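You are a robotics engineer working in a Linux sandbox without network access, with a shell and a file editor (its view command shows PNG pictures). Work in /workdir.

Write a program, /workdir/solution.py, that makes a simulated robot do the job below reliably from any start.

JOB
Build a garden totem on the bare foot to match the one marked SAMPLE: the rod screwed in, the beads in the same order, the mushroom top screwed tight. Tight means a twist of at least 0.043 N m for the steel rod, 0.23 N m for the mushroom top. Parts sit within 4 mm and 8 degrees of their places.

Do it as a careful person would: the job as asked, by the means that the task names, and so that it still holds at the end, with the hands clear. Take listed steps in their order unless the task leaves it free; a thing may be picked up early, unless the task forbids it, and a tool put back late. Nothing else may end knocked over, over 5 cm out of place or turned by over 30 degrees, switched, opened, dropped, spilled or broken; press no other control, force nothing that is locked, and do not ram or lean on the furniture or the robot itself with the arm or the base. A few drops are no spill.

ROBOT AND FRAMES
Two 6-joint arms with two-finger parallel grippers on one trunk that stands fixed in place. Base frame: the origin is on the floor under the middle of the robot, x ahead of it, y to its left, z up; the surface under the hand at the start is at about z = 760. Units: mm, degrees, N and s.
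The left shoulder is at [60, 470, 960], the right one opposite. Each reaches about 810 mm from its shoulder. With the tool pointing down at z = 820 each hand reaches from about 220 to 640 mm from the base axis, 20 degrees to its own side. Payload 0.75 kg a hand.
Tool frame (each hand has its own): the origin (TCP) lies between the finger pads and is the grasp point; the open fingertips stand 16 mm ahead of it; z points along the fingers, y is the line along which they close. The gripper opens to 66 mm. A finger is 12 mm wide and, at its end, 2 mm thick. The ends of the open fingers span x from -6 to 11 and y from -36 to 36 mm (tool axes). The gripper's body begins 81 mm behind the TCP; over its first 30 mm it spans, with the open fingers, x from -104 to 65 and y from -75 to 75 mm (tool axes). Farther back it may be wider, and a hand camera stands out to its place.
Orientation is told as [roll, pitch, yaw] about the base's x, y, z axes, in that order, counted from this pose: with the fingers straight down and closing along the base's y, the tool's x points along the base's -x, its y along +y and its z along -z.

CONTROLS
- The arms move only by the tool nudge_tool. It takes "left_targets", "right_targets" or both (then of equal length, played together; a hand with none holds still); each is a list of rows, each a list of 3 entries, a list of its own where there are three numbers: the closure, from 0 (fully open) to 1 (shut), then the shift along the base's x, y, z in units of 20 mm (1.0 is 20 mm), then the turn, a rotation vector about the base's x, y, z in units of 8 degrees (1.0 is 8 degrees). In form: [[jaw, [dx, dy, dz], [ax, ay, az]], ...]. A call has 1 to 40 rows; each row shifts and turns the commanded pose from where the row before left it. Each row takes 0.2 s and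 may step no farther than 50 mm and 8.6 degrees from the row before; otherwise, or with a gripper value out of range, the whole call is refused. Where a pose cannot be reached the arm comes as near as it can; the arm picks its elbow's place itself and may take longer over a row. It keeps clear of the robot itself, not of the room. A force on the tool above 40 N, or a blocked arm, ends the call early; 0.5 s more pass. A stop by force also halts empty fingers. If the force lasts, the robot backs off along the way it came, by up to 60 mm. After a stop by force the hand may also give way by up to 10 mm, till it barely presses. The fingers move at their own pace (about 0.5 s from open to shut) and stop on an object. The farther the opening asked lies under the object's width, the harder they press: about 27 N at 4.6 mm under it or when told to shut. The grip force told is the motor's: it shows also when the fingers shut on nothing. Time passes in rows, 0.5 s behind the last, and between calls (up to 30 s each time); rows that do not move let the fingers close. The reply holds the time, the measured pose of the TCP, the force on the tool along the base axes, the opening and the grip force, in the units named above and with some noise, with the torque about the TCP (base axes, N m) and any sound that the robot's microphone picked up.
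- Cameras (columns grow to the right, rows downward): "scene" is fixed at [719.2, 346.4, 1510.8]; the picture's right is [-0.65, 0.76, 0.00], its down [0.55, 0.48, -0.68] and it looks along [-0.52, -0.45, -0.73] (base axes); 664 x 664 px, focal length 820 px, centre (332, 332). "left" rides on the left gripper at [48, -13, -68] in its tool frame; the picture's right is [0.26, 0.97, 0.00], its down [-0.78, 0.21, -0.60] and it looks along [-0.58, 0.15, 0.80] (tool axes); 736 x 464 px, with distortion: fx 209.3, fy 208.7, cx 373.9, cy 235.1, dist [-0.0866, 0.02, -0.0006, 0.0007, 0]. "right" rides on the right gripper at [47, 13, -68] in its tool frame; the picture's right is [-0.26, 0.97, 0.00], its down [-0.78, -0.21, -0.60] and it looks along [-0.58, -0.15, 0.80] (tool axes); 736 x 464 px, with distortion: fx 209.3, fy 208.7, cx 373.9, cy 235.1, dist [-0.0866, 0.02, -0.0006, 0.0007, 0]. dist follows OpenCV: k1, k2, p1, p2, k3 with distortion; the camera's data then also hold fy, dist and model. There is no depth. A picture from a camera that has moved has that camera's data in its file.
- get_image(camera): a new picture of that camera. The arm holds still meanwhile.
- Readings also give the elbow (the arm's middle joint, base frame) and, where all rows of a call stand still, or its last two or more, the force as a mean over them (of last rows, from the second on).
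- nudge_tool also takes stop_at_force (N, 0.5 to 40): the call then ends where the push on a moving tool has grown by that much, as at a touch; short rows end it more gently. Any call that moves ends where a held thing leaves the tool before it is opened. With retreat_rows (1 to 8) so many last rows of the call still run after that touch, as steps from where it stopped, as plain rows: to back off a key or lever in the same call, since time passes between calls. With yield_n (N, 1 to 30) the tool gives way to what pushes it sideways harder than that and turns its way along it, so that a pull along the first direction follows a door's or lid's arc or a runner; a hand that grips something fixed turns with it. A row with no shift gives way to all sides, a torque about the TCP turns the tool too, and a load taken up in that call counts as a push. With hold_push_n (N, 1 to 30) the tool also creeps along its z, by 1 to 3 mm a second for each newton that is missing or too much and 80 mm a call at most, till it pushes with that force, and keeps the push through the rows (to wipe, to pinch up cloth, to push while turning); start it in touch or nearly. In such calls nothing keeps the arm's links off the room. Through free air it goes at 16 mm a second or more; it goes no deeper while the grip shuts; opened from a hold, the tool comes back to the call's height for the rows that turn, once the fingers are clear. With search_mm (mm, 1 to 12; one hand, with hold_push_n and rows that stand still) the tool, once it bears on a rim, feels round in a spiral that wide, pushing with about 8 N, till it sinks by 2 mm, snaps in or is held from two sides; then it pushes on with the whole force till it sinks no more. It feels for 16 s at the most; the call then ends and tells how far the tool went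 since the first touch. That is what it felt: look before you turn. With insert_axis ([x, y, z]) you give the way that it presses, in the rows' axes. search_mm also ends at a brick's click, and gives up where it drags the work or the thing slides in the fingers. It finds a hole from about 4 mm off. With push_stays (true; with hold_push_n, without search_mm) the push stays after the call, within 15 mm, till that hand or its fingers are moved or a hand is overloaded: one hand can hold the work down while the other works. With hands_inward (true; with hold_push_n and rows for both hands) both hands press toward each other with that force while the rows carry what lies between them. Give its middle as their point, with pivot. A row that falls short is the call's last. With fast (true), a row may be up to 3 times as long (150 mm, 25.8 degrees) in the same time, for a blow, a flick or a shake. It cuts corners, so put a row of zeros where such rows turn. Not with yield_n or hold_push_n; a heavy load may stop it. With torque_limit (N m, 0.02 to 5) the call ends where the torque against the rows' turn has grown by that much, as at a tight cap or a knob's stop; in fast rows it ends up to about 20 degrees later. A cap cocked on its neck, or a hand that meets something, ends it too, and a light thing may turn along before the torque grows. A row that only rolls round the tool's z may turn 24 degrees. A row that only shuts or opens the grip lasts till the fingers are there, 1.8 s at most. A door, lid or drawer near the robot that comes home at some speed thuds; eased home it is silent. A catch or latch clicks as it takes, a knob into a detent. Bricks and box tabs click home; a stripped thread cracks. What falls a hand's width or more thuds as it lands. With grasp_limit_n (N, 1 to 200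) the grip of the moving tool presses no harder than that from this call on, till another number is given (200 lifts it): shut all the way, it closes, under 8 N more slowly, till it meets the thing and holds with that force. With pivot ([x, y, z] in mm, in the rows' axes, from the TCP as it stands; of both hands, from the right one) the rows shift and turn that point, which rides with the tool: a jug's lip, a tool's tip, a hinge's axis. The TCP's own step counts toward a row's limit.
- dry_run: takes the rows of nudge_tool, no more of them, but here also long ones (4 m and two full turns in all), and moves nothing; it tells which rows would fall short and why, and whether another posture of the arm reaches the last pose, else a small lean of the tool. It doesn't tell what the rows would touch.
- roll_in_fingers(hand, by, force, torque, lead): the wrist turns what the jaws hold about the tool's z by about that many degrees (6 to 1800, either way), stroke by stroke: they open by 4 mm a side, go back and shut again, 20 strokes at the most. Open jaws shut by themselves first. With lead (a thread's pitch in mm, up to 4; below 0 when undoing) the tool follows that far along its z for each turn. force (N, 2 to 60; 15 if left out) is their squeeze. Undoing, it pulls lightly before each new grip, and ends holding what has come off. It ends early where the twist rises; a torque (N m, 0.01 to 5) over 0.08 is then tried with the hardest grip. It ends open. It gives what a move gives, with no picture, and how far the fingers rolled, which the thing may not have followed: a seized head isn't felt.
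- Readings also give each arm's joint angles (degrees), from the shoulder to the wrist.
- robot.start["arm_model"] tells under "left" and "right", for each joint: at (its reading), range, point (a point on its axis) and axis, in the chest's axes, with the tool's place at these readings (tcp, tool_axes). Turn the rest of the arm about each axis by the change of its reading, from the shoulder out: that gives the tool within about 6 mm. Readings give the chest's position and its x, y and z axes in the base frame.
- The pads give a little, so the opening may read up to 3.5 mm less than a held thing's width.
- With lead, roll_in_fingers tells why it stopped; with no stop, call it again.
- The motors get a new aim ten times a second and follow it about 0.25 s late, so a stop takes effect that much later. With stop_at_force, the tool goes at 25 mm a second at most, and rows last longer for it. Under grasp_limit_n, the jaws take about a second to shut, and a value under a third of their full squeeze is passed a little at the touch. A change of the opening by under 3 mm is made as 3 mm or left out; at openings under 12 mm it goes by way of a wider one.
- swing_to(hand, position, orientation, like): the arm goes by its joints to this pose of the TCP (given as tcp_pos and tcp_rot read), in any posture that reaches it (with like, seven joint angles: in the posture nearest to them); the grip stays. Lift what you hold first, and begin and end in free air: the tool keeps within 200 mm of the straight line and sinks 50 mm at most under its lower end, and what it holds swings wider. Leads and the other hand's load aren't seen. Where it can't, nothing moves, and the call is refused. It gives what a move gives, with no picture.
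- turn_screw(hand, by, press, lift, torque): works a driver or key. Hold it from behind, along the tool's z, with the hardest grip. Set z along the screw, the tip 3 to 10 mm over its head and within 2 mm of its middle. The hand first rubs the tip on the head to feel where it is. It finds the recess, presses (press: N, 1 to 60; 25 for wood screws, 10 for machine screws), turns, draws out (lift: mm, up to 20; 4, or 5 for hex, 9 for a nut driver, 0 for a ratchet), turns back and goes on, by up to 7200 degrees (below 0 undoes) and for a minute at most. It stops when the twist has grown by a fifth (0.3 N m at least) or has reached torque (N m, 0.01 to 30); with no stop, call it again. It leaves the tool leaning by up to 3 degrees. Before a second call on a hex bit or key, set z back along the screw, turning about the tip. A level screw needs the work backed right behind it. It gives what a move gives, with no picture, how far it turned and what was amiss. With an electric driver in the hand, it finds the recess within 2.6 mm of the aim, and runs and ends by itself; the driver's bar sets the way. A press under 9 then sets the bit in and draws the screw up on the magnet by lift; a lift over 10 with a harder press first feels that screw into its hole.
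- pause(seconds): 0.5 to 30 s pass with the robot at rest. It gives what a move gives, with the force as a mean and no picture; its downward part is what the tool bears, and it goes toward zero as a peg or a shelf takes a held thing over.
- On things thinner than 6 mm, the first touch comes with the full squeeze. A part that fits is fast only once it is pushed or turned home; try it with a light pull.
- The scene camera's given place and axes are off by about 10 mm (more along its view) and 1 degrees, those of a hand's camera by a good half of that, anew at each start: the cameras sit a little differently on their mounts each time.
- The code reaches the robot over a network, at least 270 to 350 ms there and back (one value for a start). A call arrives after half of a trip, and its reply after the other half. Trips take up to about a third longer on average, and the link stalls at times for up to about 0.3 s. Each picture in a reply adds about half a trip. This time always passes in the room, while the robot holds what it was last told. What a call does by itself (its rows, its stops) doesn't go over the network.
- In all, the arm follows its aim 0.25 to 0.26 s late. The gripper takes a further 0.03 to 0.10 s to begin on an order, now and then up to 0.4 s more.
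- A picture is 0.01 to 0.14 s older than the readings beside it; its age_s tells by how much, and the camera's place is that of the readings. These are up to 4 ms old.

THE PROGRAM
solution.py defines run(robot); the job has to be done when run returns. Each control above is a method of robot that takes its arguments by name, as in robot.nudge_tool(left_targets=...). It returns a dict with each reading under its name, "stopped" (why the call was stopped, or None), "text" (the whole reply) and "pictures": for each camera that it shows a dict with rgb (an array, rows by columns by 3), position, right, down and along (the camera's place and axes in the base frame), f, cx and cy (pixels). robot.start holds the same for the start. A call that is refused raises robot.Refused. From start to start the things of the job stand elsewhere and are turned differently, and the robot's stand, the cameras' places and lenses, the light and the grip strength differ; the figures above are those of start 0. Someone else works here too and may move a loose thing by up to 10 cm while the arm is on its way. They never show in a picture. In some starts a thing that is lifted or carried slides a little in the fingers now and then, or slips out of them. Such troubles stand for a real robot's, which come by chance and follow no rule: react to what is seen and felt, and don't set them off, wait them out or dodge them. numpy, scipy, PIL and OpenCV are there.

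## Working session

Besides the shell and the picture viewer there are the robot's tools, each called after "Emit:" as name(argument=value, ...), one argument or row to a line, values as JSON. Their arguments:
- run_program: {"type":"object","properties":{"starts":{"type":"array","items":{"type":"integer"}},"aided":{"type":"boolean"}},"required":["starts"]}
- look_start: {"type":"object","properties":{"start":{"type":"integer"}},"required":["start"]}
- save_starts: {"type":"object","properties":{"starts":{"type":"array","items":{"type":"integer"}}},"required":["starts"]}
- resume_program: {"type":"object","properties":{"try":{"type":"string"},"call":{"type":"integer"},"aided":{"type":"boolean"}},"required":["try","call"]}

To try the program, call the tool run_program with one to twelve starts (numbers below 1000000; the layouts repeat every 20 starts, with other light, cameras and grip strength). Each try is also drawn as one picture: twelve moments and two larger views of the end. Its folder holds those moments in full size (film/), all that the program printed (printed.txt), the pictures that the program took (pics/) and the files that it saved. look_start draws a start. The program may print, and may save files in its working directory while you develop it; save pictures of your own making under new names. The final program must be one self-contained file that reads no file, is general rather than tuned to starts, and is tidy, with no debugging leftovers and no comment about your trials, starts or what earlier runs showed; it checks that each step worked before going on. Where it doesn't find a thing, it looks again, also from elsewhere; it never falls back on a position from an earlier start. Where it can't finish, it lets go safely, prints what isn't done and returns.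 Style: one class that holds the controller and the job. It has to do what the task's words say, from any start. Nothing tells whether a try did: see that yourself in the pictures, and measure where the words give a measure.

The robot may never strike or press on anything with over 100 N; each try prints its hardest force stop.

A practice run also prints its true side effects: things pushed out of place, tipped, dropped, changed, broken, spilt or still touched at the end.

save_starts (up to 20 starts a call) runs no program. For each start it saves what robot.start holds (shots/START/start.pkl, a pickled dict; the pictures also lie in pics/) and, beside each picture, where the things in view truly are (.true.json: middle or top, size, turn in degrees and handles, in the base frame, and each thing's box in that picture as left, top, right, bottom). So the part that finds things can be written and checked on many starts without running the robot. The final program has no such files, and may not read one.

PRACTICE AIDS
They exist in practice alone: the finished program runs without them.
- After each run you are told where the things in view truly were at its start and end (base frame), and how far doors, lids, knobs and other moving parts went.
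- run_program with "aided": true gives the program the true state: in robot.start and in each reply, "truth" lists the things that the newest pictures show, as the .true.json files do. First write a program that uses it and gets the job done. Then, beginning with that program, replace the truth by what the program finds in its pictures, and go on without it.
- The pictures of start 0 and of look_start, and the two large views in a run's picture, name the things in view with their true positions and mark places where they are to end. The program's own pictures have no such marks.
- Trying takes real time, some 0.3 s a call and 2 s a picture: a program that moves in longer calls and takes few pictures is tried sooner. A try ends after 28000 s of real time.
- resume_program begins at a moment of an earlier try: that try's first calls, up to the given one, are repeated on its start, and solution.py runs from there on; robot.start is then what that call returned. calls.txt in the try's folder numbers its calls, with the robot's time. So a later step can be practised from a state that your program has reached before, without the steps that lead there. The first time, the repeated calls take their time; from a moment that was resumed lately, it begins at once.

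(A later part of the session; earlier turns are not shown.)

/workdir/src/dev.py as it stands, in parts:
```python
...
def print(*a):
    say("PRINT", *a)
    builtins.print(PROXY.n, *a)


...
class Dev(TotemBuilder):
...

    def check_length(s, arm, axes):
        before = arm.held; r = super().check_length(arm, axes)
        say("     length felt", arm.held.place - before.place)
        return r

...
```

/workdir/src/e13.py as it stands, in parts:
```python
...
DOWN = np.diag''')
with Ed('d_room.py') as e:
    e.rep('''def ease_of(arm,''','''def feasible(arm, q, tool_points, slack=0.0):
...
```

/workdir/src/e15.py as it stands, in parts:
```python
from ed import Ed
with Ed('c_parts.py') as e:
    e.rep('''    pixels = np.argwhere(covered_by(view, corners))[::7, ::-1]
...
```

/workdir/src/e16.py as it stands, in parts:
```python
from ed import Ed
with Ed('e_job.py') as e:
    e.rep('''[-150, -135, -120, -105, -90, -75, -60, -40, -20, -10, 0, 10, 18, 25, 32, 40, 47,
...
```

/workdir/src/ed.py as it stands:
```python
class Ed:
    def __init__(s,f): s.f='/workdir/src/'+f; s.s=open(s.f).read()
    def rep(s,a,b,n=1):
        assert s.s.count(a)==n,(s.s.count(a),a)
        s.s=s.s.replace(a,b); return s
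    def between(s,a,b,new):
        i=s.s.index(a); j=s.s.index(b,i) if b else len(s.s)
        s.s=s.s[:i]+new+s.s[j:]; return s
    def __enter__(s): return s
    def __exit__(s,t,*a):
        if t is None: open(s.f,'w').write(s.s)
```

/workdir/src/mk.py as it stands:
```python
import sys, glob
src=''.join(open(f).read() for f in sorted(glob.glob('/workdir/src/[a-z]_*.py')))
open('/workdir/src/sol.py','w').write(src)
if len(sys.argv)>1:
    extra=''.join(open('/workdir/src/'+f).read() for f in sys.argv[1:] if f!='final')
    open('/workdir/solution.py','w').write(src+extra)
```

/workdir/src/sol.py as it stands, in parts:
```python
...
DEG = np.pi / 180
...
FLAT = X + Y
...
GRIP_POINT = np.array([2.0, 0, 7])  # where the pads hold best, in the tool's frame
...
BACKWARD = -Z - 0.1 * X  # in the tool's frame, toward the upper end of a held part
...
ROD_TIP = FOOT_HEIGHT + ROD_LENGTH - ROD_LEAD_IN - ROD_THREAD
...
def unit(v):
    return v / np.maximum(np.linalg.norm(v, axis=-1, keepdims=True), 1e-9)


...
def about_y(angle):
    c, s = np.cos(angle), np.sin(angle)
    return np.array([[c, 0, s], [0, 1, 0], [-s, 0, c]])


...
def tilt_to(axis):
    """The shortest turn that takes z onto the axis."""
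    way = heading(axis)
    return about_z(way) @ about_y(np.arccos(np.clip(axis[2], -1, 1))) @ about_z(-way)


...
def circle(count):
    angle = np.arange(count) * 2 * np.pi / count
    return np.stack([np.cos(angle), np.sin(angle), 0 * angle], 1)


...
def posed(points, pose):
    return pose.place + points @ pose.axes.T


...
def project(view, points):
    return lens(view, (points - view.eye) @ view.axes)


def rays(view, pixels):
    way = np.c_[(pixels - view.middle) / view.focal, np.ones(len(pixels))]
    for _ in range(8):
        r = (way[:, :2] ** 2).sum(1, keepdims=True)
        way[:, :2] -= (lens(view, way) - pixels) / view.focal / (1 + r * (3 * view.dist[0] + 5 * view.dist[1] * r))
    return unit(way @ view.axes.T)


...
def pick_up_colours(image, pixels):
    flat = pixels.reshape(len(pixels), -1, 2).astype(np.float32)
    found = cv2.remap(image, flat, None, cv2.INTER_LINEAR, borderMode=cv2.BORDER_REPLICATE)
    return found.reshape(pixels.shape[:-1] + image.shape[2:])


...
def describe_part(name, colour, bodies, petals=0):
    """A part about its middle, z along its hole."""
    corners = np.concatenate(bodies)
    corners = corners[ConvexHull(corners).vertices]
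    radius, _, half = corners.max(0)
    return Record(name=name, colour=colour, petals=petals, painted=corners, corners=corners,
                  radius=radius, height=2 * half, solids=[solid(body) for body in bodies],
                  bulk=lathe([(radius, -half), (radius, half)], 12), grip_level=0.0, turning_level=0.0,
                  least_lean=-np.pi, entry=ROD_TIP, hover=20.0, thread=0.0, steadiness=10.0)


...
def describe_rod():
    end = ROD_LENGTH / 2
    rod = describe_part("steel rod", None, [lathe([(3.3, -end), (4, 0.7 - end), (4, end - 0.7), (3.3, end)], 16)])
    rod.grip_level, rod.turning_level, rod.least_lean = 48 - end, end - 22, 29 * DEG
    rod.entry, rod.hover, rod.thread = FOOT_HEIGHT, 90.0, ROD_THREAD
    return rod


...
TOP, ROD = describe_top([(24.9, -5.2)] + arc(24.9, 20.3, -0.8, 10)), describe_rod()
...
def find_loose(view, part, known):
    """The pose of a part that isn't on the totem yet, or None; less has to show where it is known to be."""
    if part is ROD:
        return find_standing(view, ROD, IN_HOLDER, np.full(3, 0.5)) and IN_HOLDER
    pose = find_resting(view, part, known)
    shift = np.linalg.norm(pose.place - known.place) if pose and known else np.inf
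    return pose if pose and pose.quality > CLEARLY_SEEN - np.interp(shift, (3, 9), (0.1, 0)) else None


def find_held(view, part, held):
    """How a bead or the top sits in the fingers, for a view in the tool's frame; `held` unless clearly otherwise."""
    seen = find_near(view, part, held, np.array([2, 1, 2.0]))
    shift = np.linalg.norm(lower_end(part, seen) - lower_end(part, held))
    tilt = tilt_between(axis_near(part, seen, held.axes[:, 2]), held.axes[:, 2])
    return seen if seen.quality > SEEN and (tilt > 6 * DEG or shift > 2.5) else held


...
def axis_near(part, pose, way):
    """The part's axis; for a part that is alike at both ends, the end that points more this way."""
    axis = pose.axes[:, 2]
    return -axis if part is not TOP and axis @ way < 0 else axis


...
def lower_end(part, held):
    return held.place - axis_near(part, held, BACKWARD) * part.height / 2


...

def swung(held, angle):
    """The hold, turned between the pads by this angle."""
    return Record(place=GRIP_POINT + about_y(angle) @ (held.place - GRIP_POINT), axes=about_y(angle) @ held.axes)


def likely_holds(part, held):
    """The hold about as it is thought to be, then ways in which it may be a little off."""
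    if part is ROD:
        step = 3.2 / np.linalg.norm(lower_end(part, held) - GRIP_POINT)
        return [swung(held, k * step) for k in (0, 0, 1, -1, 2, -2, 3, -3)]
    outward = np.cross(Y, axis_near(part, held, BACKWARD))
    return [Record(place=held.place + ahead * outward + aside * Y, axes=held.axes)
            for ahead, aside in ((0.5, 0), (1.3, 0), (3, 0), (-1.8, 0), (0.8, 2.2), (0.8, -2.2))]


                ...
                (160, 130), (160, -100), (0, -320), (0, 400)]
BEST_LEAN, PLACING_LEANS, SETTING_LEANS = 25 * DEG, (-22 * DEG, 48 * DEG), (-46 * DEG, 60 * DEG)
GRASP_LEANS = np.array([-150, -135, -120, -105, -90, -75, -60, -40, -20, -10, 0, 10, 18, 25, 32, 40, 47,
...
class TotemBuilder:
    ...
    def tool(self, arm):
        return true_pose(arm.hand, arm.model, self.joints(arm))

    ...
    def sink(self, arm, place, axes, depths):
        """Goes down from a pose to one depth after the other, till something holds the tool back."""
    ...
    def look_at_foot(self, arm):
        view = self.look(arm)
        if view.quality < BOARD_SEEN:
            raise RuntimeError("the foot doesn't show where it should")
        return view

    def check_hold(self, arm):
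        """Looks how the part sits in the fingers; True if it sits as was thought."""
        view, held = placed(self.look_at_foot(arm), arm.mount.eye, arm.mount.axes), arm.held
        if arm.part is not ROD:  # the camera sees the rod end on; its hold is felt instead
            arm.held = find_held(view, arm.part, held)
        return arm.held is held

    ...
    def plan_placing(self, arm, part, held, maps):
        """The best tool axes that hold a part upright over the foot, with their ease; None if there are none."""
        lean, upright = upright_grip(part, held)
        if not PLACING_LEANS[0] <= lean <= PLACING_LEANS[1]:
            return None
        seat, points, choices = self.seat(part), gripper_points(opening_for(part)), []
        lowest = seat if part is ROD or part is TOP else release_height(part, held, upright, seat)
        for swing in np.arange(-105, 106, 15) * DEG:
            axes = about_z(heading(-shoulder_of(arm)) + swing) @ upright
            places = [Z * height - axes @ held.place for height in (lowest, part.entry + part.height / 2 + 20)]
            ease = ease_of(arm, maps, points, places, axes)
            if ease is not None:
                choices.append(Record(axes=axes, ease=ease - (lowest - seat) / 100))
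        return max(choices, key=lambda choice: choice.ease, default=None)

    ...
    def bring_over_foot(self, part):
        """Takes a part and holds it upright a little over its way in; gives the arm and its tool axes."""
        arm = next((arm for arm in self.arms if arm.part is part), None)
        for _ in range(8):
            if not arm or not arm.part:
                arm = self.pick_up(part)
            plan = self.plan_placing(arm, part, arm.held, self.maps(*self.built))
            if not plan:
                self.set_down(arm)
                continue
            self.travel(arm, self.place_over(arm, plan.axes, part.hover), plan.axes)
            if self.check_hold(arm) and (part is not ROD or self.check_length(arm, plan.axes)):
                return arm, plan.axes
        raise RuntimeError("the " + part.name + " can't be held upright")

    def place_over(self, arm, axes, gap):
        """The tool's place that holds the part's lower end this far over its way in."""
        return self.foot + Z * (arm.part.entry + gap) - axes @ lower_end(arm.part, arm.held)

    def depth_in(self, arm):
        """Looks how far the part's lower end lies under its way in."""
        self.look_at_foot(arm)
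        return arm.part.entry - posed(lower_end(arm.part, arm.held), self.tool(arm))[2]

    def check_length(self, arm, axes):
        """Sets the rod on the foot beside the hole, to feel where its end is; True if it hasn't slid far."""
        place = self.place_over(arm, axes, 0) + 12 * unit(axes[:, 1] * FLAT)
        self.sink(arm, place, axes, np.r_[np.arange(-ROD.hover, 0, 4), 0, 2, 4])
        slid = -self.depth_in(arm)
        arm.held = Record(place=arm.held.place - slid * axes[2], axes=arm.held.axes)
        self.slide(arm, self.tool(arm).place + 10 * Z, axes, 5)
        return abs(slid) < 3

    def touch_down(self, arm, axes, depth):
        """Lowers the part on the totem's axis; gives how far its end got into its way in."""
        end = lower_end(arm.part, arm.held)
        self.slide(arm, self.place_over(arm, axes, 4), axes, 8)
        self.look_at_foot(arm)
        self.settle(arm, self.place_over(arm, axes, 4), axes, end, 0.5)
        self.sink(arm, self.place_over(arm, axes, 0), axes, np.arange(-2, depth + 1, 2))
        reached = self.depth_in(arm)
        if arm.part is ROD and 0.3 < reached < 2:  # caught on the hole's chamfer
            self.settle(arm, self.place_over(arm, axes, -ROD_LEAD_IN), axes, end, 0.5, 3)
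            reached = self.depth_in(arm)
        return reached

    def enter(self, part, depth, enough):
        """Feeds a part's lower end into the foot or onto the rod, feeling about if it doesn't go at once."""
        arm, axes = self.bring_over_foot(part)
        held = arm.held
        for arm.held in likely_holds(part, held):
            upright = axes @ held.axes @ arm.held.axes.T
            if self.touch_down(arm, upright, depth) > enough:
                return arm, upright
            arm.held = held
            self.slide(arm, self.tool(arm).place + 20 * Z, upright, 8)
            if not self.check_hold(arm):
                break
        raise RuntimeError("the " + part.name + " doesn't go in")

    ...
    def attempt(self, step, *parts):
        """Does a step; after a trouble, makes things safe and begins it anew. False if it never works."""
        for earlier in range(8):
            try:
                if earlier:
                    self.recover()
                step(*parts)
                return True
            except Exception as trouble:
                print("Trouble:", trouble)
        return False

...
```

```bash
cd /workdir/src; mkdir -p keep/v043; cp [a-e]_*.py keep/v043/; cat > e17.py <<'E'
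from ed import Ed
with Ed('d_room.py') as e:
    e.between('def swung(held','def likely_holds','')
    e.rep('''    if part is ROD:
        step = 3.2 / np.linalg.norm(lower_end(part, held) - GRIP_POINT)
        return [swung(held, k * step) for k in (0, 0, 1, -1, 2, -2, 3, -3)]
''','''    if part is ROD:
        return [swung(held, shift) for shift in (0, -2, 2)]
''')
with Ed('c_parts.py') as e:
    e.rep('''def find_held(view, part, held):
    """How a bead or the top sits in the fingers, for a view in the tool's frame; `held` unless clearly otherwise."""
''','''def swung(held, shift):
    """The rod's hold, turned between the pads so that its lower end moves this far."""
    swing = about_y(shift / np.linalg.norm(lower_end(ROD, held) - GRIP_POINT))
    return Record(place=GRIP_POINT + swing @ (held.place - GRIP_POINT), axes=swing @ held.axes)


def thread_merit(view, held):
    """How clearly the held rod's threaded end shows in its place: it has stripes of light, the shaft has none."""
    axis, end = axis_near(ROD, held, BACKWARD), lower_end(ROD, held)
    across = unit(np.cross(axis, view.eye - end))
    front = 3.6 * circle(48)[np.arange(-6, 7)] @ [np.cross(across, axis), across, axis]
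    light = pick_up_colours(view.light, project(view, end + front + np.arange(2.75, 15)[:, None, None] * axis))
    thread, shaft = np.split(np.diff(np.log(light)), [8])
    return np.abs(thread.mean(0)).mean() - thread.std(0).mean() / 2 - np.abs(shaft).mean()


def find_held(view, part, held):
    """How a part sits in the fingers, for a view in the tool's frame; `held` unless it clearly sits otherwise."""
    if part is ROD:
        merit, shift = max((thread_merit(view, swung(held, shift)), shift) for shift in np.arange(-24, 24.1, 0.5))
        return swung(held, shift) if merit > 0.02 and abs(shift) > 2 else held
''')
with Ed('e_job.py') as e:
    e.rep('''        if arm.part is not ROD:  # the camera sees the rod end on; its hold is felt instead
            arm.held = find_held(view, arm.part, held)
''','''        arm.held = find_held(view, arm.part, held)
''')
    e.rep('''        for _ in range(8):
            if not arm or''','''        for earlier in range(8):
            if not arm or''')
    e.rep('''            if self.check_hold(arm) and (part is not ROD or self.check_length(arm, plan.axes)):
''','''            if part is ROD and not earlier:
                self.feel_length(arm, plan.axes)
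            if self.check_hold(arm):
''')
    e.between('    def depth_in(','    def touch_down','''    def depth_in(self, arm):
        """Looks how far the part's lower end lies under its way in; a touch may have swung the rod."""
        if arm.part is ROD:
            self.check_hold(arm)
        else:
            self.look_at_foot(arm)
        return arm.part.entry - posed(lower_end(arm.part, arm.held), self.tool(arm))[2]

    def feel_length(self, arm, axes):
        """Sets the rod on the foot beside the hole, to feel how far it has slid through the fingers."""
        self.look_at_foot(arm)
        place = self.place_over(arm, axes, 0) + 12 * unit(axes[:, 1] * FLAT)
        self.sink(arm, place, axes, np.r_[np.arange(-ROD.hover, 0, 4), 0, 2, 4])
        self.look_at_foot(arm)
        slid = posed(lower_end(ROD, arm.held), self.tool(arm))[2] - ROD.entry
        arm.held = Record(place=arm.held.place - slid * axes[2], axes=arm.held.axes)
        self.slide(arm, self.tool(arm).place + 10 * Z, axes, 5)

''')
with Ed('dev.py') as e:
    e.rep('''    def check_length(s, arm, axes):
        before = arm.held; r = super().check_length(arm, axes)''','''    def feel_length(s, arm, axes):
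        before = arm.held; r = super().feel_length(arm, axes)''')
E
python3 e17.py; cat > p9.py <<'E'
# experiment: the rod is really held elsewhere / at another angle than believed; stop after it stands in the foot
_pick = Dev.pick_up
def pick_up(s, part):
    c = np.random.default_rng(int(abs(s.robot.start["left_tcp_pos"][0] * 1000 + s.robot.start["right_tcp_pos"][2] * 10)))
    slide, swing = c.choice([0, 6, 15, 31, 31, 45]), c.choice([0, 0, -4, 4, -7, 7])
    ROD.grip_level += slide
    try: arm = _pick(s, part)
    finally: ROD.grip_level -= slide
    arm.held = swung(Record(place=arm.held.place + slide * axis_near(ROD, arm.held, BACKWARD), axes=arm.held.axes), swing)
    print("FALSE BELIEF slide", slide, "swing", swing)
    return arm
Dev.pick_up = pick_up
_steps = Dev.steps
Dev.steps = lambda s: itertools.islice(_steps(s), 3)
E
python3 mk.py dev.py p9.py; awk 'length>120' sol.py; python3 -c "import sol"
```

```text
(no output)
```

Emit:
run_program(
  starts=[320,321,322,324,325,326,328,330,331,333,336,339],
  aided=true,
)

```text
start 320: the program ran to its end; ended at 720 s after 302 calls; force stops 0; side effects: none; picture: runs/044_start320/film.png
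truly, at the start (base frame, mm): blue bead middle [305.0, -56.0, 785.0], turned 60.0 degrees; yellow bead middle [306.0, -153.0, 778.0], turned -118.0 degrees; green bead middle [484.0, -146.0, 788.0], turned -23.0 degrees; pink bead middle [304.0, 231.0, 768.0], turned 177.0 degrees; purple bead middle [450.0, 66.0, 783.0], turned -89.0 degrees; steel rod middle [415.0, -135.0, 842.0], turned -90.0 degrees; mushroom top middle [369.0, 152.0, 790.0], turned -52.0 degrees; sample totem middle [457.0, -235.0, 866.0], turned -90.0 degrees; bare totem foot middle [425.0, -50.0, 785.0], turned -90.0 degrees; totem board middle [395.0, -50.0, 780.0], turned -90.0 degrees; phone middle [659.0, 183.0, 765.0], turned -126.0 degrees
truly, at the end (base frame, mm): blue bead middle [305.0, -56.0, 785.0], turned 60.0 degrees; yellow bead middle [306.0, -153.0, 778.0], turned -118.0 degrees; green bead middle [484.0, -146.0, 788.0], turned -23.0 degrees; pink bead middle [304.0, 231.0, 768.0], turned 177.0 degrees; purple bead middle [450.0, 66.0, 783.0], turned -89.0 degrees; steel rod middle [352.0, 53.0, 774.0], turned -56.0 degrees; mushroom top middle [369.0, 152.0, 790.0], turned -52.0 degrees; sample totem middle [457.0, -235.0, 866.0], turned -90.0 degrees
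24 FALSE BELIEF slide 15 swing 7
61 Trouble: the steel rod isn't found
95 Trouble: the steel rod isn't found
129 Trouble: the steel rod isn't found
163 Trouble: the steel rod isn't found
197 Trouble: the steel rod isn't found
231 Trouble: the steel rod isn't found
265 Trouble: the steel rod isn't found
299 Trouble: the steel rod isn't found
299 Not done: standing the rod in the foot

start 321: the program ran to its end; ended at 191 s after 139 calls; force stops 0; side effects: none; picture: runs/044_start321/film.png
truly, at the start (base frame, mm): blue bead middle [348.0, 12.0, 785.0], turned 70.0 degrees; yellow bead middle [464.0, 265.0, 778.0], turned 45.0 degrees; green bead middle [318.0, -141.0, 780.0], turned 175.0 degrees; pink bead middle [526.0, 380.0, 768.0], turned -165.0 degrees; purple bead middle [312.0, 212.0, 777.0], turned 86.0 degrees; steel rod middle [465.0, 15.0, 842.0], turned -90.0 degrees; mushroom top middle [383.0, 100.0, 790.0], turned -101.0 degrees; sample totem middle [507.0, -85.0, 866.0], turned -90.0 degrees; bare totem foot middle [475.0, 100.0, 785.0], turned -90.0 degrees; totem board middle [445.0, 100.0, 780.0], turned -90.0 degrees
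truly, at the end (base frame, mm): blue bead middle [348.0, 12.0, 785.0], turned 70.0 degrees; yellow bead middle [464.0, 265.0, 778.0], turned 45.0 degrees; green bead middle [318.0, -141.0, 779.0], turned 175.0 degrees; pink bead middle [526.0, 380.0, 768.0], turned -165.0 degrees; purple bead middle [312.0, 212.0, 777.0], turned 86.0 degrees; steel rod middle [476.0, 99.0, 869.0], turned -87.0 degrees; mushroom top middle [383.0, 100.0, 790.0], turned -101.0 degrees
22 FALSE BELIEF slide 0 swing -7
94 Trouble: the steel rod doesn't go in

start 322: the program ran to its end; ended at 103 s after 60 calls; force stops 0; side effects: none; picture: runs/044_start322/film.png
truly, at the start (base frame, mm): blue bead middle [262.0, 85.0, 785.0], turned 23.0 degrees; yellow bead middle [254.0, 208.0, 778.0], turned 34.0 degrees; green bead middle [256.0, -92.0, 788.0], turned -90.0 degrees; pink bead middle [348.0, 326.0, 778.0], turned 165.0 degrees; purple bead middle [413.0, 9.0, 783.0], turned -170.0 degrees; steel rod middle [365.0, 15.0, 842.0], turned -90.0 degrees; mushroom top middle [453.0, 183.0, 790.0], turned 75.0 degrees; bare totem foot middle [375.0, 100.0, 785.0], turned -90.0 degrees; sample totem middle [407.0, -85.0, 866.0], turned -90.0 degrees; totem board middle [345.0, 100.0, 780.0], turned -90.0 degrees; phone middle [609.0, 333.0, 765.0], turned -126.0 degrees; painted plate middle [649.0, 33.0, 771.0], turned -90.0 degrees
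truly, at the end (base frame, mm): blue bead middle [262.0, 85.0, 785.0], turned 23.0 degrees; yellow bead middle [254.0, 208.0, 778.0], turned 34.0 degrees; green bead middle [256.0, -92.0, 788.0], turned -90.0 degrees; pink bead middle [348.0, 326.0, 778.0], turned 165.0 degrees; purple bead middle [413.0, 9.0, 783.0], turned -170.0 degrees; steel rod middle [376.0, 99.0, 869.0], turned -65.0 degrees; mushroom top middle [453.0, 183.0, 790.0], turned 75.0 degrees; dusty tile middle [555.0, -550.0, 763.0], turned -104.0 degrees
20 FALSE BELIEF slide 31 swing -7

start 324: the program ran to its end; ended at 93 s after 55 calls; force stops 0; side effects: none; picture: runs/044_start324/film.png
truly, at the start (base frame, mm): blue bead middle [380.0, -115.0, 785.0], turned -90.0 degrees; yellow bead middle [547.0, 184.0, 778.0], turned -47.0 degrees; green bead middle [317.0, 58.0, 780.0], turned 138.0 degrees; pink bead middle [384.0, 275.0, 768.0], turned -115.0 degrees; purple bead middle [374.0, -44.0, 783.0], turned 72.0 degrees; steel rod middle [465.0, -85.0, 842.0], turned -90.0 degrees; mushroom top middle [396.0, 98.0, 790.0], turned -19.0 degrees; sample totem middle [507.0, -185.0, 866.0], turned -90.0 degrees; bare totem foot middle [475.0, 0.0, 785.0], turned -90.0 degrees; totem board middle [445.0, 0.0, 780.0], turned -90.0 degrees
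truly, at the end (base frame, mm): blue bead middle [380.0, -115.0, 785.0], turned -90.0 degrees; yellow bead middle [547.0, 184.0, 778.0], turned -47.0 degrees; green bead middle [317.0, 58.0, 780.0], turned 138.0 degrees; pink bead middle [384.0, 275.0, 768.0], turned -115.0 degrees; purple bead middle [374.0, -44.0, 783.0], turned 72.0 degrees; steel rod middle [475.0, 0.0, 869.0], turned -89.0 degrees; mushroom top middle [396.0, 98.0, 790.0], turned -19.0 degrees
21 FALSE BELIEF slide 45 swing 0

start 325: the program ran to its end; ended at 107 s after 65 calls; force stops 0; side effects: none; picture: runs/044_start325/film.png
truly, at the start (base frame, mm): blue bead middle [314.0, -138.0, 780.0], turned -167.0 degrees; yellow bead middle [549.0, 191.0, 778.0], turned -170.0 degrees; green bead middle [420.0, -188.0, 788.0], turned -76.0 degrees; pink bead middle [417.0, 248.0, 774.0], turned -22.0 degrees; purple bead middle [346.0, 105.0, 783.0], turned 134.0 degrees; steel rod middle [465.0, -85.0, 842.0], turned -90.0 degrees; mushroom top middle [365.0, -43.0, 790.0], turned -147.0 degrees; sample totem middle [507.0, -185.0, 866.0], turned -90.0 degrees; totem board middle [445.0, 0.0, 780.0], turned -90.0 degrees; bare totem foot middle [475.0, 0.0, 785.0], turned -90.0 degrees
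truly, at the end (base frame, mm): blue bead middle [314.0, -138.0, 780.0], turned -167.0 degrees; yellow bead middle [549.0, 191.0, 778.0], turned -170.0 degrees; green bead middle [420.0, -188.0, 788.0], turned -76.0 degrees; pink bead middle [417.0, 248.0, 774.0], turned -22.0 degrees; purple bead middle [346.0, 105.0, 783.0], turned 134.0 degrees; steel rod middle [476.0, -1.0, 869.0], turned -93.0 degrees; mushroom top middle [365.0, -43.0, 790.0], turned -147.0 degrees
22 FALSE BELIEF slide 31 swing 0

start 326: the program ran to its end; ended at 119 s after 67 calls; force stops 0; side effects: none; picture: runs/044_start326/film.png
truly, at the start (base frame, mm): blue bead middle [306.0, -317.0, 785.0], turned -117.0 degrees; yellow bead middle [308.0, 71.0, 768.0], turned 58.0 degrees; green bead middle [321.0, -419.0, 788.0], turned 47.0 degrees; pink bead middle [271.0, -199.0, 778.0], turned -116.0 degrees; purple bead middle [249.0, -8.0, 783.0], turned 154.0 degrees; steel rod middle [365.0, -285.0, 842.0], turned -90.0 degrees; mushroom top middle [378.0, -118.0, 790.0], turned 85.0 degrees; bare totem foot middle [375.0, -200.0, 785.0], turned -90.0 degrees; sample totem middle [407.0, -385.0, 866.0], turned -90.0 degrees; totem board middle [345.0, -200.0, 780.0], turned -90.0 degrees; phone middle [609.0, 33.0, 765.0], turned -126.0 degrees; phone side button middle [652.0, 29.0, 765.0], slid to -0.0 (shut 0.0, open 1.0)
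truly, at the end (base frame, mm): blue bead middle [306.0, -317.0, 785.0], turned -117.0 degrees; yellow bead middle [308.0, 71.0, 768.0], turned 58.0 degrees; green bead middle [321.0, -419.0, 788.0], turned 47.0 degrees; pink bead middle [271.0, -199.0, 778.0], turned -116.0 degrees; purple bead middle [249.0, -8.0, 783.0], turned 154.0 degrees; steel rod middle [376.0, -199.0, 869.0], turned -50.0 degrees; mushroom top middle [378.0, -118.0, 790.0], turned 85.0 degrees; sample totem middle [407.0, -385.0, 866.0], turned -90.0 degrees; bare totem foot middle [376.0, -199.0, 785.0], turned -90.0 degrees; totem board middle [345.0, -200.0, 780.0], turned -90.0 degrees
truly, parts that move: phone side button slides from 0 (shut) to 1 (open) mm: -0 at the start, -0 to -0 on the way, -0 at the end
20 FALSE BELIEF slide 0 swing -7

start 328: the program ran to its end; ended at 122 s after 73 calls; force stops 0; side effects: none; picture: runs/044_start328/film.png
truly, at the start (base frame, mm): blue bead middle [314.0, 73.0, 785.0], turned -24.0 degrees; yellow bead middle [424.0, 65.0, 778.0], turned 66.0 degrees; green bead middle [296.0, -96.0, 788.0], turned 5.0 degrees; pink bead middle [408.0, 145.0, 778.0], turned 88.0 degrees; purple bead middle [486.0, 134.0, 783.0], turned 172.0 degrees; steel rod middle [415.0, -135.0, 842.0], turned -90.0 degrees; mushroom top middle [293.0, -7.0, 790.0], turned -123.0 degrees; sample totem middle [457.0, -235.0, 866.0], turned -90.0 degrees; bare totem foot middle [425.0, -50.0, 785.0], turned -90.0 degrees; totem board middle [395.0, -50.0, 780.0], turned -90.0 degrees; phone middle [659.0, 183.0, 765.0], turned -126.0 degrees; painted plate middle [699.0, -118.0, 771.0], turned -90.0 degrees
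truly, at the end (base frame, mm): blue bead middle [314.0, 73.0, 785.0], turned -24.0 degrees; yellow bead middle [424.0, 65.0, 778.0], turned 66.0 degrees; green bead middle [296.0, -96.0, 788.0], turned 5.0 degrees; pink bead middle [408.0, 145.0, 778.0], turned 88.0 degrees; purple bead middle [486.0, 134.0, 783.0], turned 172.0 degrees; steel rod middle [426.0, -51.0, 869.0], turned -90.0 degrees; mushroom top middle [293.0, -7.0, 790.0], turned -123.0 degrees; sample totem middle [457.0, -235.0, 866.0], turned -90.0 degrees
24 FALSE BELIEF slide 0 swing -7

start 330: the program ran to its end; ended at 786 s after 308 calls; force stops 0; side effects: none; picture: runs/044_start330/film.png
truly, at the start (base frame, mm): blue bead middle [306.0, -134.0, 785.0], turned 2.0 degrees; yellow bead middle [425.0, 201.0, 773.0], turned 107.0 degrees; green bead middle [470.0, -150.0, 788.0], turned -137.0 degrees; pink bead middle [267.0, 134.0, 773.0], turned 167.0 degrees; purple bead middle [416.0, 123.0, 783.0], turned -10.0 degrees; steel rod middle [415.0, -135.0, 842.0], turned -90.0 degrees; mushroom top middle [298.0, -27.0, 790.0], turned -89.0 degrees; sample totem middle [457.0, -235.0, 866.0], turned -90.0 degrees; bare totem foot middle [425.0, -50.0, 785.0], turned -90.0 degrees; totem board middle [395.0, -50.0, 780.0], turned -90.0 degrees; phone middle [659.0, 183.0, 765.0], turned -126.0 degrees; painted plate middle [699.0, -118.0, 771.0], turned -90.0 degrees; braided cord middle [683.0, -460.0, 766.0]; glaze chart middle [778.0, -347.0, 760.0], turned -108.0 degrees
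truly, at the end (base frame, mm): blue bead middle [306.0, -134.0, 785.0], turned 2.0 degrees; yellow bead middle [425.0, 201.0, 773.0], turned 107.0 degrees; green bead middle [470.0, -150.0, 788.0], turned -137.0 degrees; pink bead middle [267.0, 134.0, 773.0], turned 167.0 degrees; purple bead middle [416.0, 123.0, 783.0], turned -10.0 degrees; steel rod middle [302.0, 40.0, 774.0], turned -89.0 degrees; mushroom top middle [298.0, -27.0, 790.0], turned -89.0 degrees; sample totem middle [457.0, -235.0, 866.0], turned -90.0 degrees
21 FALSE BELIEF slide 15 swing 7
58 Trouble: the steel rod isn't found
92 Trouble: the steel rod isn't found
126 Trouble: the steel rod isn't found
160 Trouble: the steel rod isn't found
194 Trouble: the steel rod isn't found
228 Trouble: the steel rod isn't found
262 Trouble: the steel rod isn't found
305 Trouble: the steel rod isn't found
305 Not done: standing the rod in the foot

start 331: the program ran to its end; ended at 103 s after 62 calls; force stops 0; side effects: none; picture: runs/044_start331/film.png
truly, at the start (base frame, mm): blue bead middle [376.0, -123.0, 783.0], turned 149.0 degrees; yellow bead middle [515.0, 275.0, 768.0], turned 118.0 degrees; green bead middle [408.0, -205.0, 788.0], turned -90.0 degrees; pink bead middle [436.0, 148.0, 778.0], turned 105.0 degrees; purple bead middle [439.0, 23.0, 783.0], turned 107.0 degrees; steel rod middle [515.0, -85.0, 842.0], turned -90.0 degrees; mushroom top middle [540.0, 128.0, 790.0], turned -49.0 degrees; sample totem middle [557.0, -185.0, 866.0], turned -90.0 degrees; totem board middle [495.0, 0.0, 780.0], turned -90.0 degrees; bare totem foot middle [525.0, 0.0, 785.0], turned -90.0 degrees
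truly, at the end (base frame, mm): blue bead middle [376.0, -123.0, 783.0], turned 149.0 degrees; yellow bead middle [515.0, 275.0, 768.0], turned 118.0 degrees; green bead middle [408.0, -205.0, 788.0], turned -90.0 degrees; pink bead middle [436.0, 148.0, 778.0], turned 105.0 degrees; purple bead middle [439.0, 23.0, 783.0], turned 107.0 degrees; steel rod middle [526.0, 0.0, 869.0], turned -60.0 degrees; mushroom top middle [540.0, 128.0, 790.0], turned -49.0 degrees
20 FALSE BELIEF slide 15 swing 0

start 333: the program ran to its end; ended at 104 s after 67 calls; force stops 0; side effects: none; picture: runs/044_start333/film.png
truly, at the start (base frame, mm): blue bead middle [520.0, -38.0, 785.0], turned 10.0 degrees; yellow bead middle [451.0, 125.0, 768.0], turned 1.0 degrees; green bead middle [511.0, -130.0, 788.0], turned 46.0 degrees; pink bead middle [417.0, -93.0, 776.0], turned 42.0 degrees; purple bead middle [584.0, -288.0, 773.0], turned 37.0 degrees; steel rod middle [672.0, -155.0, 842.0], turned -45.0 degrees; mushroom top middle [346.0, 50.0, 780.0], turned -104.0 degrees; totem board middle [598.0, -109.0, 780.0], turned -45.0 degrees; bare totem foot middle [619.0, -88.0, 785.0], turned -45.0 degrees; phone middle [619.0, 242.0, 765.0], turned -81.0 degrees
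truly, at the end (base frame, mm): blue bead middle [521.0, -38.0, 785.0], turned 10.0 degrees; yellow bead middle [451.0, 125.0, 768.0], turned 1.0 degrees; green bead middle [511.0, -130.0, 788.0], turned 46.0 degrees; pink bead middle [417.0, -93.0, 776.0], turned 41.0 degrees; purple bead middle [584.0, -288.0, 773.0], turned 37.0 degrees; steel rod middle [620.0, -88.0, 869.0], turned -40.0 degrees; mushroom top middle [346.0, 50.0, 780.0], turned -104.0 degrees
24 FALSE BELIEF slide 6 swing 0

start 336: the program ran to its end; ended at 106 s after 65 calls; force stops 0; side effects: none; picture: runs/044_start336/film.png
truly, at the start (base frame, mm): blue bead middle [392.0, -211.0, 775.0], turned 66.0 degrees; yellow bead middle [591.0, -32.0, 778.0], turned -83.0 degrees; green bead middle [401.0, -43.0, 788.0], turned -156.0 degrees; pink bead middle [432.0, 75.0, 778.0], turned 106.0 degrees; purple bead middle [353.0, 85.0, 773.0], turned 170.0 degrees; steel rod middle [515.0, -35.0, 842.0], turned -90.0 degrees; mushroom top middle [542.0, 201.0, 790.0], turned 13.0 degrees; totem board middle [495.0, 50.0, 780.0], turned -90.0 degrees; bare totem foot middle [525.0, 50.0, 785.0], turned -90.0 degrees; sample totem middle [557.0, -135.0, 866.0], turned -90.0 degrees
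truly, at the end (base frame, mm): blue bead middle [392.0, -211.0, 775.0], turned 66.0 degrees; yellow bead middle [591.0, -32.0, 778.0], turned -83.0 degrees; green bead middle [401.0, -43.0, 788.0], turned -156.0 degrees; pink bead middle [432.0, 75.0, 778.0], turned 106.0 degrees; purple bead middle [353.0, 85.0, 773.0], turned 170.0 degrees; steel rod middle [526.0, 49.0, 869.0], turned -87.0 degrees; mushroom top middle [542.0, 201.0, 790.0], turned 13.0 degrees
22 FALSE BELIEF slide 31 swing 4

start 339: the program ran to its end; ended at 109 s after 70 calls; force stops 0; side effects: none; picture: runs/044_start339/film.png
truly, at the start (base frame, mm): blue bead middle [614.0, -295.0, 782.0], turned -63.0 degrees; yellow bead middle [544.0, -25.0, 778.0], turned -71.0 degrees; green bead middle [528.0, -163.0, 788.0], turned -105.0 degrees; pink bead middle [333.0, 26.0, 768.0], turned -122.0 degrees; purple bead middle [443.0, -141.0, 773.0], turned -92.0 degrees; steel rod middle [672.0, -156.0, 842.0], turned -45.0 degrees; mushroom top middle [480.0, 77.0, 790.0], turned 172.0 degrees; bare totem foot middle [619.0, -88.0, 785.0], turned -45.0 degrees; totem board middle [598.0, -110.0, 780.0], turned -45.0 degrees; phone middle [619.0, 242.0, 765.0], turned -81.0 degrees; phone side button middle [653.0, 269.0, 765.0], slid to -0.0 (shut 0.0, open 1.0)
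truly, at the end (base frame, mm): blue bead middle [614.0, -295.0, 782.0], turned -63.0 degrees; yellow bead middle [545.0, -25.0, 778.0], turned -71.0 degrees; green bead middle [528.0, -163.0, 788.0], turned -105.0 degrees; pink bead middle [333.0, 26.0, 768.0], turned -122.0 degrees; purple bead middle [443.0, -141.0, 773.0], turned -92.0 degrees; steel rod middle [619.0, -88.0, 869.0], turned -39.0 degrees; mushroom top middle [480.0, 77.0, 790.0], turned 172.0 degrees
truly, parts that move: phone side button slides from 0 (shut) to 1 (open) mm: -0 at the start, -0 to -0 on the way, -0 at the end
20 FALSE BELIEF slide 6 swing 4
```

```bash
cd /workdir/runs; for s in 320 330; do awk '$1>=18 && $1<=40' 044_start$s/log.txt | sed 's/ dq .*//' | cut -c1-230; echo; done; awk '$1>=20' 044_start321/log.txt | grep -v " look " | cut -c1-200
```

```text
  22    45   look left q0.44 at [-11.1 -82.1  68.6]
  22    45   approach steel rod 0.20 -> pose([-11.5 -82.4  69.6] z[0.32, -0.56, -0.77]) | true [-10. -85.  72.] t0 y-90
  24    50   pick_up steel rod -> left | true [-10. -84. 180.] t0 y-90
  24    50 PRINT FALSE BELIEF slide 15 swing 7
  26    56   look left q0.42 at [-66.5  99.3  44.4]
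  26    56      held steel rod est [-80.9  89.8  41.1] t89 true [-69.  97.  43.] t81 y139 foot [ 0.  0. 15.] t0 y-90 w 6.5
  29    61      sink -1.5/2 0.0/3
  31    65   let_go left 85.02 -> None 
  31    65   set_down left -> None 
  33    70   look left q0.60 at [-90.2 133.8 225.4]
  33    70   view_spot [-79.6  89.9   0. ] 300 0.09 -> view 
  35    73   look left q0.55 at [-74.8 172.8 225.9]
  35    73   view_spot [-60. 130.   0.] 300 0.09 -> view 
  38    82   look right q0.59 at [ -90.2 -178.6  230.6]
  38    82   view_spot [ -60. -130.    0.] 300 0.09 -> view 
  40    87   look right q0.54 at [ 12.2 -51.  231.6]
  40    87   view_spot [40.  0.  0.] 300 0.09 -> view 

  19    44   look left q0.46 at [-11.  -82.4  71. ]
  19    44   approach steel rod 0.20 -> pose([-11.5 -82.4  69.6] z[0.32, -0.56, -0.77]) | true [-10. -85.  72.] t0 y-90
  21    49   pick_up steel rod -> left | true [-10. -85. 181.] t1 y-90
  21    49 PRINT FALSE BELIEF slide 15 swing 7
  23    55   look left q0.22 at [-125.7   90.5   45.1]
  23    55      held steel rod est [-108.1   90.6   41.7] t88 true [-123.   90.   43.] t81 y-74 foot [ 0.  0. 15.] t0 y-90 w 6.6
  26    61      sink 1.1/2 0.1/1
  28    64   let_go left 85.01 -> None 
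  28    64   set_down left -> None 
  30    68   look left q0.53 at [-117.   133.5  223.2]
  30    68   view_spot [-109.    90.1    0. ] 300 0.09 -> view 
  32    72   look left q0.53 at [-74.8 172.5 223. ]
  32    72   view_spot [-60. 130.   0.] 300 0.09 -> view 
  35    82   look right q0.58 at [ -76.  -161.2  219.8]
  35    82   view_spot [ -60. -130.    0.] 300 0.09 -> view 
  37    87   look right q0.52 at [ 23.4 -35.3 220.9]
  37    87   view_spot [40.  0.  0.] 300 0.09 -> view 
  39    92   look right q0.51 at [-146.7  -36.2  218.7]
  39    92   view_spot [-140.    0.    0.] 300 0.09 -> view 

  20    37   approach steel rod 0.20 -> pose([-11.4 -83.6  55. ] z[0.37, -0.37, -0.85]) | true [-10. -85.  72.] t0 y-90
  22    42   pick_up steel rod -> left | true [-11. -86. 178.] t0 y-90
  22    42 PRINT FALSE BELIEF slide 0 swing -7
  24    44      held steel rod est [  2.4   0.7 191. ] t0 true [  5.  -2. 192.] t8 y-87 foot [ 0.  0. 15.] t0 y-90 w 6.7
  50    78      sink -0.7/0 -1.5/2 -1.8/2 -1.0/-2 -1.9/2 -2.4/1 -1.9/2 -1.4/3 -2.0/2 -1.4/2 -1.4/2 -1.8/2 -1.9/2 -1.8/3 -0.8/1 -1.6/2 -2.1/0 -1.5/2 -1.6/2 -1.8/3 -2.1/2 -1.2/3 -1.0/1 -0.9/6 1.1/4 2.7/
  51    78      held steel rod est [  9.2   7.  100.9] t0 true [ 13.   4. 102.] t10 y-86 foot [ 0.  0. 15.] t0 y-90 w 6.7
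  52    80      length felt [-0.5  0.  -1. ]
  53    80      held steel rod est [  8.7   7.4 112.2] t0 true [ 12.   4. 112.] t11 y-87 foot [ 0.  0. 15.] t0 y-90 w 6.7
  53    80      hold changed pose([ -7.    0.  -13.5] z[-0.41, 0.0, -0.91]) -> pose([-10.6   0.  -11.6] z[-0.57, 0.0, -0.82]) est [ 11.7   4.7 111.9]
  55    83      held steel rod est [ -0.9  -0.7 192.2] t0 true [  0.  -1. 192.] t0 y-86 foot [ 0.  0. 15.] t0 y-90 w 6.7
  57    87      held steel rod est [ -1.6  -0.2 104.9] t0 true [ -1.  -1. 104.] t0 y-87 foot [ 0.  0. 15.] t0 y-90 w 6.7
  65    98      sink 0.1/1 -0.4/1 0.3/3 2.2/8 4.3/6
  66    98      held steel rod est [  0.3  -0.4 100.6] t0 true [ 1. -1. 99.] t0 y-86 foot [ 1. -1. 15.] t0 y-90 w 6.7
  67    98      held steel rod est [  0.3  -0.3 100.8] t0 true [ 1. -1. 99.] t0 y-86 foot [ 1. -1. 15.] t0 y-90 w 6.7
  67    98   touch got 1.2 end [ 0.8 -0.5 28.8] true [ 1. -1. 99.] t0 y-86 foot [ 1. -1. 15.] t0 y-90
  69   101      held steel rod est [ -0.8   0.5 120.7] t0 true [ -1.   1. 119.] t2 y-86 foot [-1.  1. 15.] t0 y-90 w 6.7
  71   103      held steel rod est [ -2.3   1.4 105.3] t0 true [ -2.   1. 104.] t1 y-86 foot [-1.  1. 15.] t0 y-90 w 6.7
  77   112      sink 0.2/0 -1.0/2 0.6/5 2.6/9 4.6/10
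  78   112      held steel rod est [ -0.5   0.  100.5] t0 true [ 0.  0. 99.] t0 y-86 foot [ 0.  0. 15.] t0 y-90 w 6.7
  78   112      hold changed pose([ -9.8   0.  -12.1] z[-0.54, 0.0, -0.84]) -> pose([-10.8   0.  -11.4] z[-0.58, 0.0, -0.82]) est [  0.3  -0.7 100.5]
  80   114      held steel rod est [  1.3  -1.5 100.5] t2 true [ 1. -1. 99.] t0 y-86 foot [ 1. -1. 15.] t0 y-90 w 6.7
  80   114   touch got 1.4 end [-0.6  0.5 28.6] true [ 1. -1. 99.] t0 y-86 foot [ 1. -1. 15.] t0 y-90
  82   116      held steel rod est [  2.5  -2.6 121.1] t1 true [  2.  -2. 120.] t0 y-86 foot [-1.  1. 15.] t0 y-90 w 6.7
  84   119      held steel rod est [ -1.5  -0.4 106.8] t0 true [ -2.   1. 105.] t4 y-86 foot [-1.  1. 15.] t0 y-90 w 6.7
  91   129      sink -0.7/6 1.3/7 3.4/8 5.4/9 7.2/11
  92   129      held steel rod est [  0.7  -0.8 103.4] t1 true [  1.  -1. 102.] t3 y-87 foot [ 0.  0. 15.] t0 y-90 w 6.7
  92   129   touch got -1.4 end [ 1.9 -1.6 31.4] true [  1.  -1. 102.] t3 y-87 foot [ 0.  0. 15.] t0 y-90
  94   131      held steel rod est [ -0.2  -1.4 123.1] t2 true [  0.  -2. 122.] t2 y-87 foot [ 0.  0. 15.] t0 y-90 w 6.7
  94   131 PRINT Trouble: the steel rod doesn't go in
  95   133   recover -> None 
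  97   135      held steel rod est [ -1.1  -0.5 192.9] t0 true [  0.  -1. 192.] t0 y-87 foot [ 0.  0. 15.] t0 y-90 w 6.7
 123   169      sink 0.2/0 -2.3/1 -2.5/1 0.3/0 -1.7/3 -0.3/0 -2.2/2 -0.5/2 -0.7/2 -3.0/2 -1.4/0 0.2/3 -2.1/2 -2.1/1 -3.1/2 -2.2/2 -1.6/2 -2.1/2 -2.9/3 -0.3/2 -2.3/2 -0.8/0 -0.5/4 1.4/3 3.4/7 5.3/10
 124   169      held steel rod est [  8.6   8.4 103.3] t0 true [  9.   8. 102.] t1 y-87 foot [ 0.  0. 15.] t0 y-90 w 6.7
 125   171      length felt [0.7 0.  1.1]
 126   171      held steel rod est [  7.7   9.1 110.7] t0 true [  8.   9. 111.] t0 y-87 foot [ 0.  0. 15.] t0 y-90 w 6.7
 128   173      held steel rod est [ -2.8   0.6 103.7] t0 true [ -2.   0. 104.] t1 y-87 foot [ 0.  0. 15.] t0 y-90 w 6.7
 134   182      sink -1.4/0 -1.9/1 -1.0/1 1.1/4 2.9/9
 135   182      held steel rod est [ 0.7 -0.5 99.2] t0 true [ 1. -1. 99.] t0 y-87 foot [ 1. -1. 15.] t0 y-90 w 6.7
 135   182   touch got 2.8 end [ 1.3 -0.8 27.2] true [ 1. -1. 99.] t0 y-87 foot [ 1. -1. 15.] t0 y-90
 137   186   let_go left 206.00 -> None 
 138   186   height_on_totem view steel rod -> 5.44 | true [ 1. -1. 99.] t0 y-87
 138   186 == STEP withdraw
 139   191 END ('blue bead', '[-127.  -88.   15.] t0 y70') ('yellow bead', '[-11. 165.   8.] t0 y45') ('green bead', '[-157. -241.    9.] t8 y175') ('pink bead', '[ 51. 280.  -2.] t0 y-165') ('purple 
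```

```bash
cd /workdir/src; cat > e18.py <<'E'
from ed import Ed
with Ed('c_parts.py') as e:
    e.rep("least_lean=-np.pi, entry=ROD_TIP, hover=20.0, thread=0.0, steadiness=10.0)","least_lean=-np.pi, most_lean=48 * DEG, entry=ROD_TIP, hover=20.0, thread=0.0, steadiness=10.0)")
    e.rep("rod.grip_level, rod.turning_level, rod.least_lean = 48 - end, end - 22, 29 * DEG","rod.grip_level, rod.turning_level, rod.least_lean, rod.most_lean = 48 - end, end - 22, 29 * DEG, 70 * DEG")
with Ed('e_job.py') as e:
    e.rep("BEST_LEAN, PLACING_LEANS, SETTING_LEANS = 25 * DEG, (-22 * DEG, 48 * DEG), (-46 * DEG, 60 * DEG)","BEST_LEAN, LEAST_PLACING_LEAN, SETTING_LEANS = 25 * DEG, -22 * DEG, (-46 * DEG, 60 * DEG)")
    e.rep("if not PLACING_LEANS[0] <= lean <= PLACING_LEANS[1]:","if not LEAST_PLACING_LEAN <= lean <= part.most_lean:")
    e.rep('''        slid = posed(lower_end(ROD, arm.held), self.tool(arm))[2] - ROD.entry
        arm.held = Record(place=arm.held.place - slid * axes[2], axes=arm.held.axes)
''','''        for _ in range(2):
            slid = posed(lower_end(ROD, arm.held), self.tool(arm))[2] - ROD.entry
            arm.held = Record(place=arm.held.place - slid * axis_near(ROD, arm.held, BACKWARD), axes=arm.held.axes)
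            if self.check_hold(arm):
                break
''')
    e.rep("upright = axes @ held.axes @ arm.held.axes.T","upright = tilt_to(axes @ axis_near(part, arm.held, BACKWARD)).T @ axes")
E
python3 e18.py; sed -i 's/c.choice(\[0, 6, 15, 31, 31, 45\]), c.choice(\[0, 0, -4, 4, -7, 7\])/c.choice([0, 6, 15, 31, 31, 45]), c.choice([3, -3, -5, 5, -7, 7])/' p9.py; python3 mk.py dev.py p9.py; awk 'length>120' sol.py; python3 -c "import sol"
```

```text
(no output)
```

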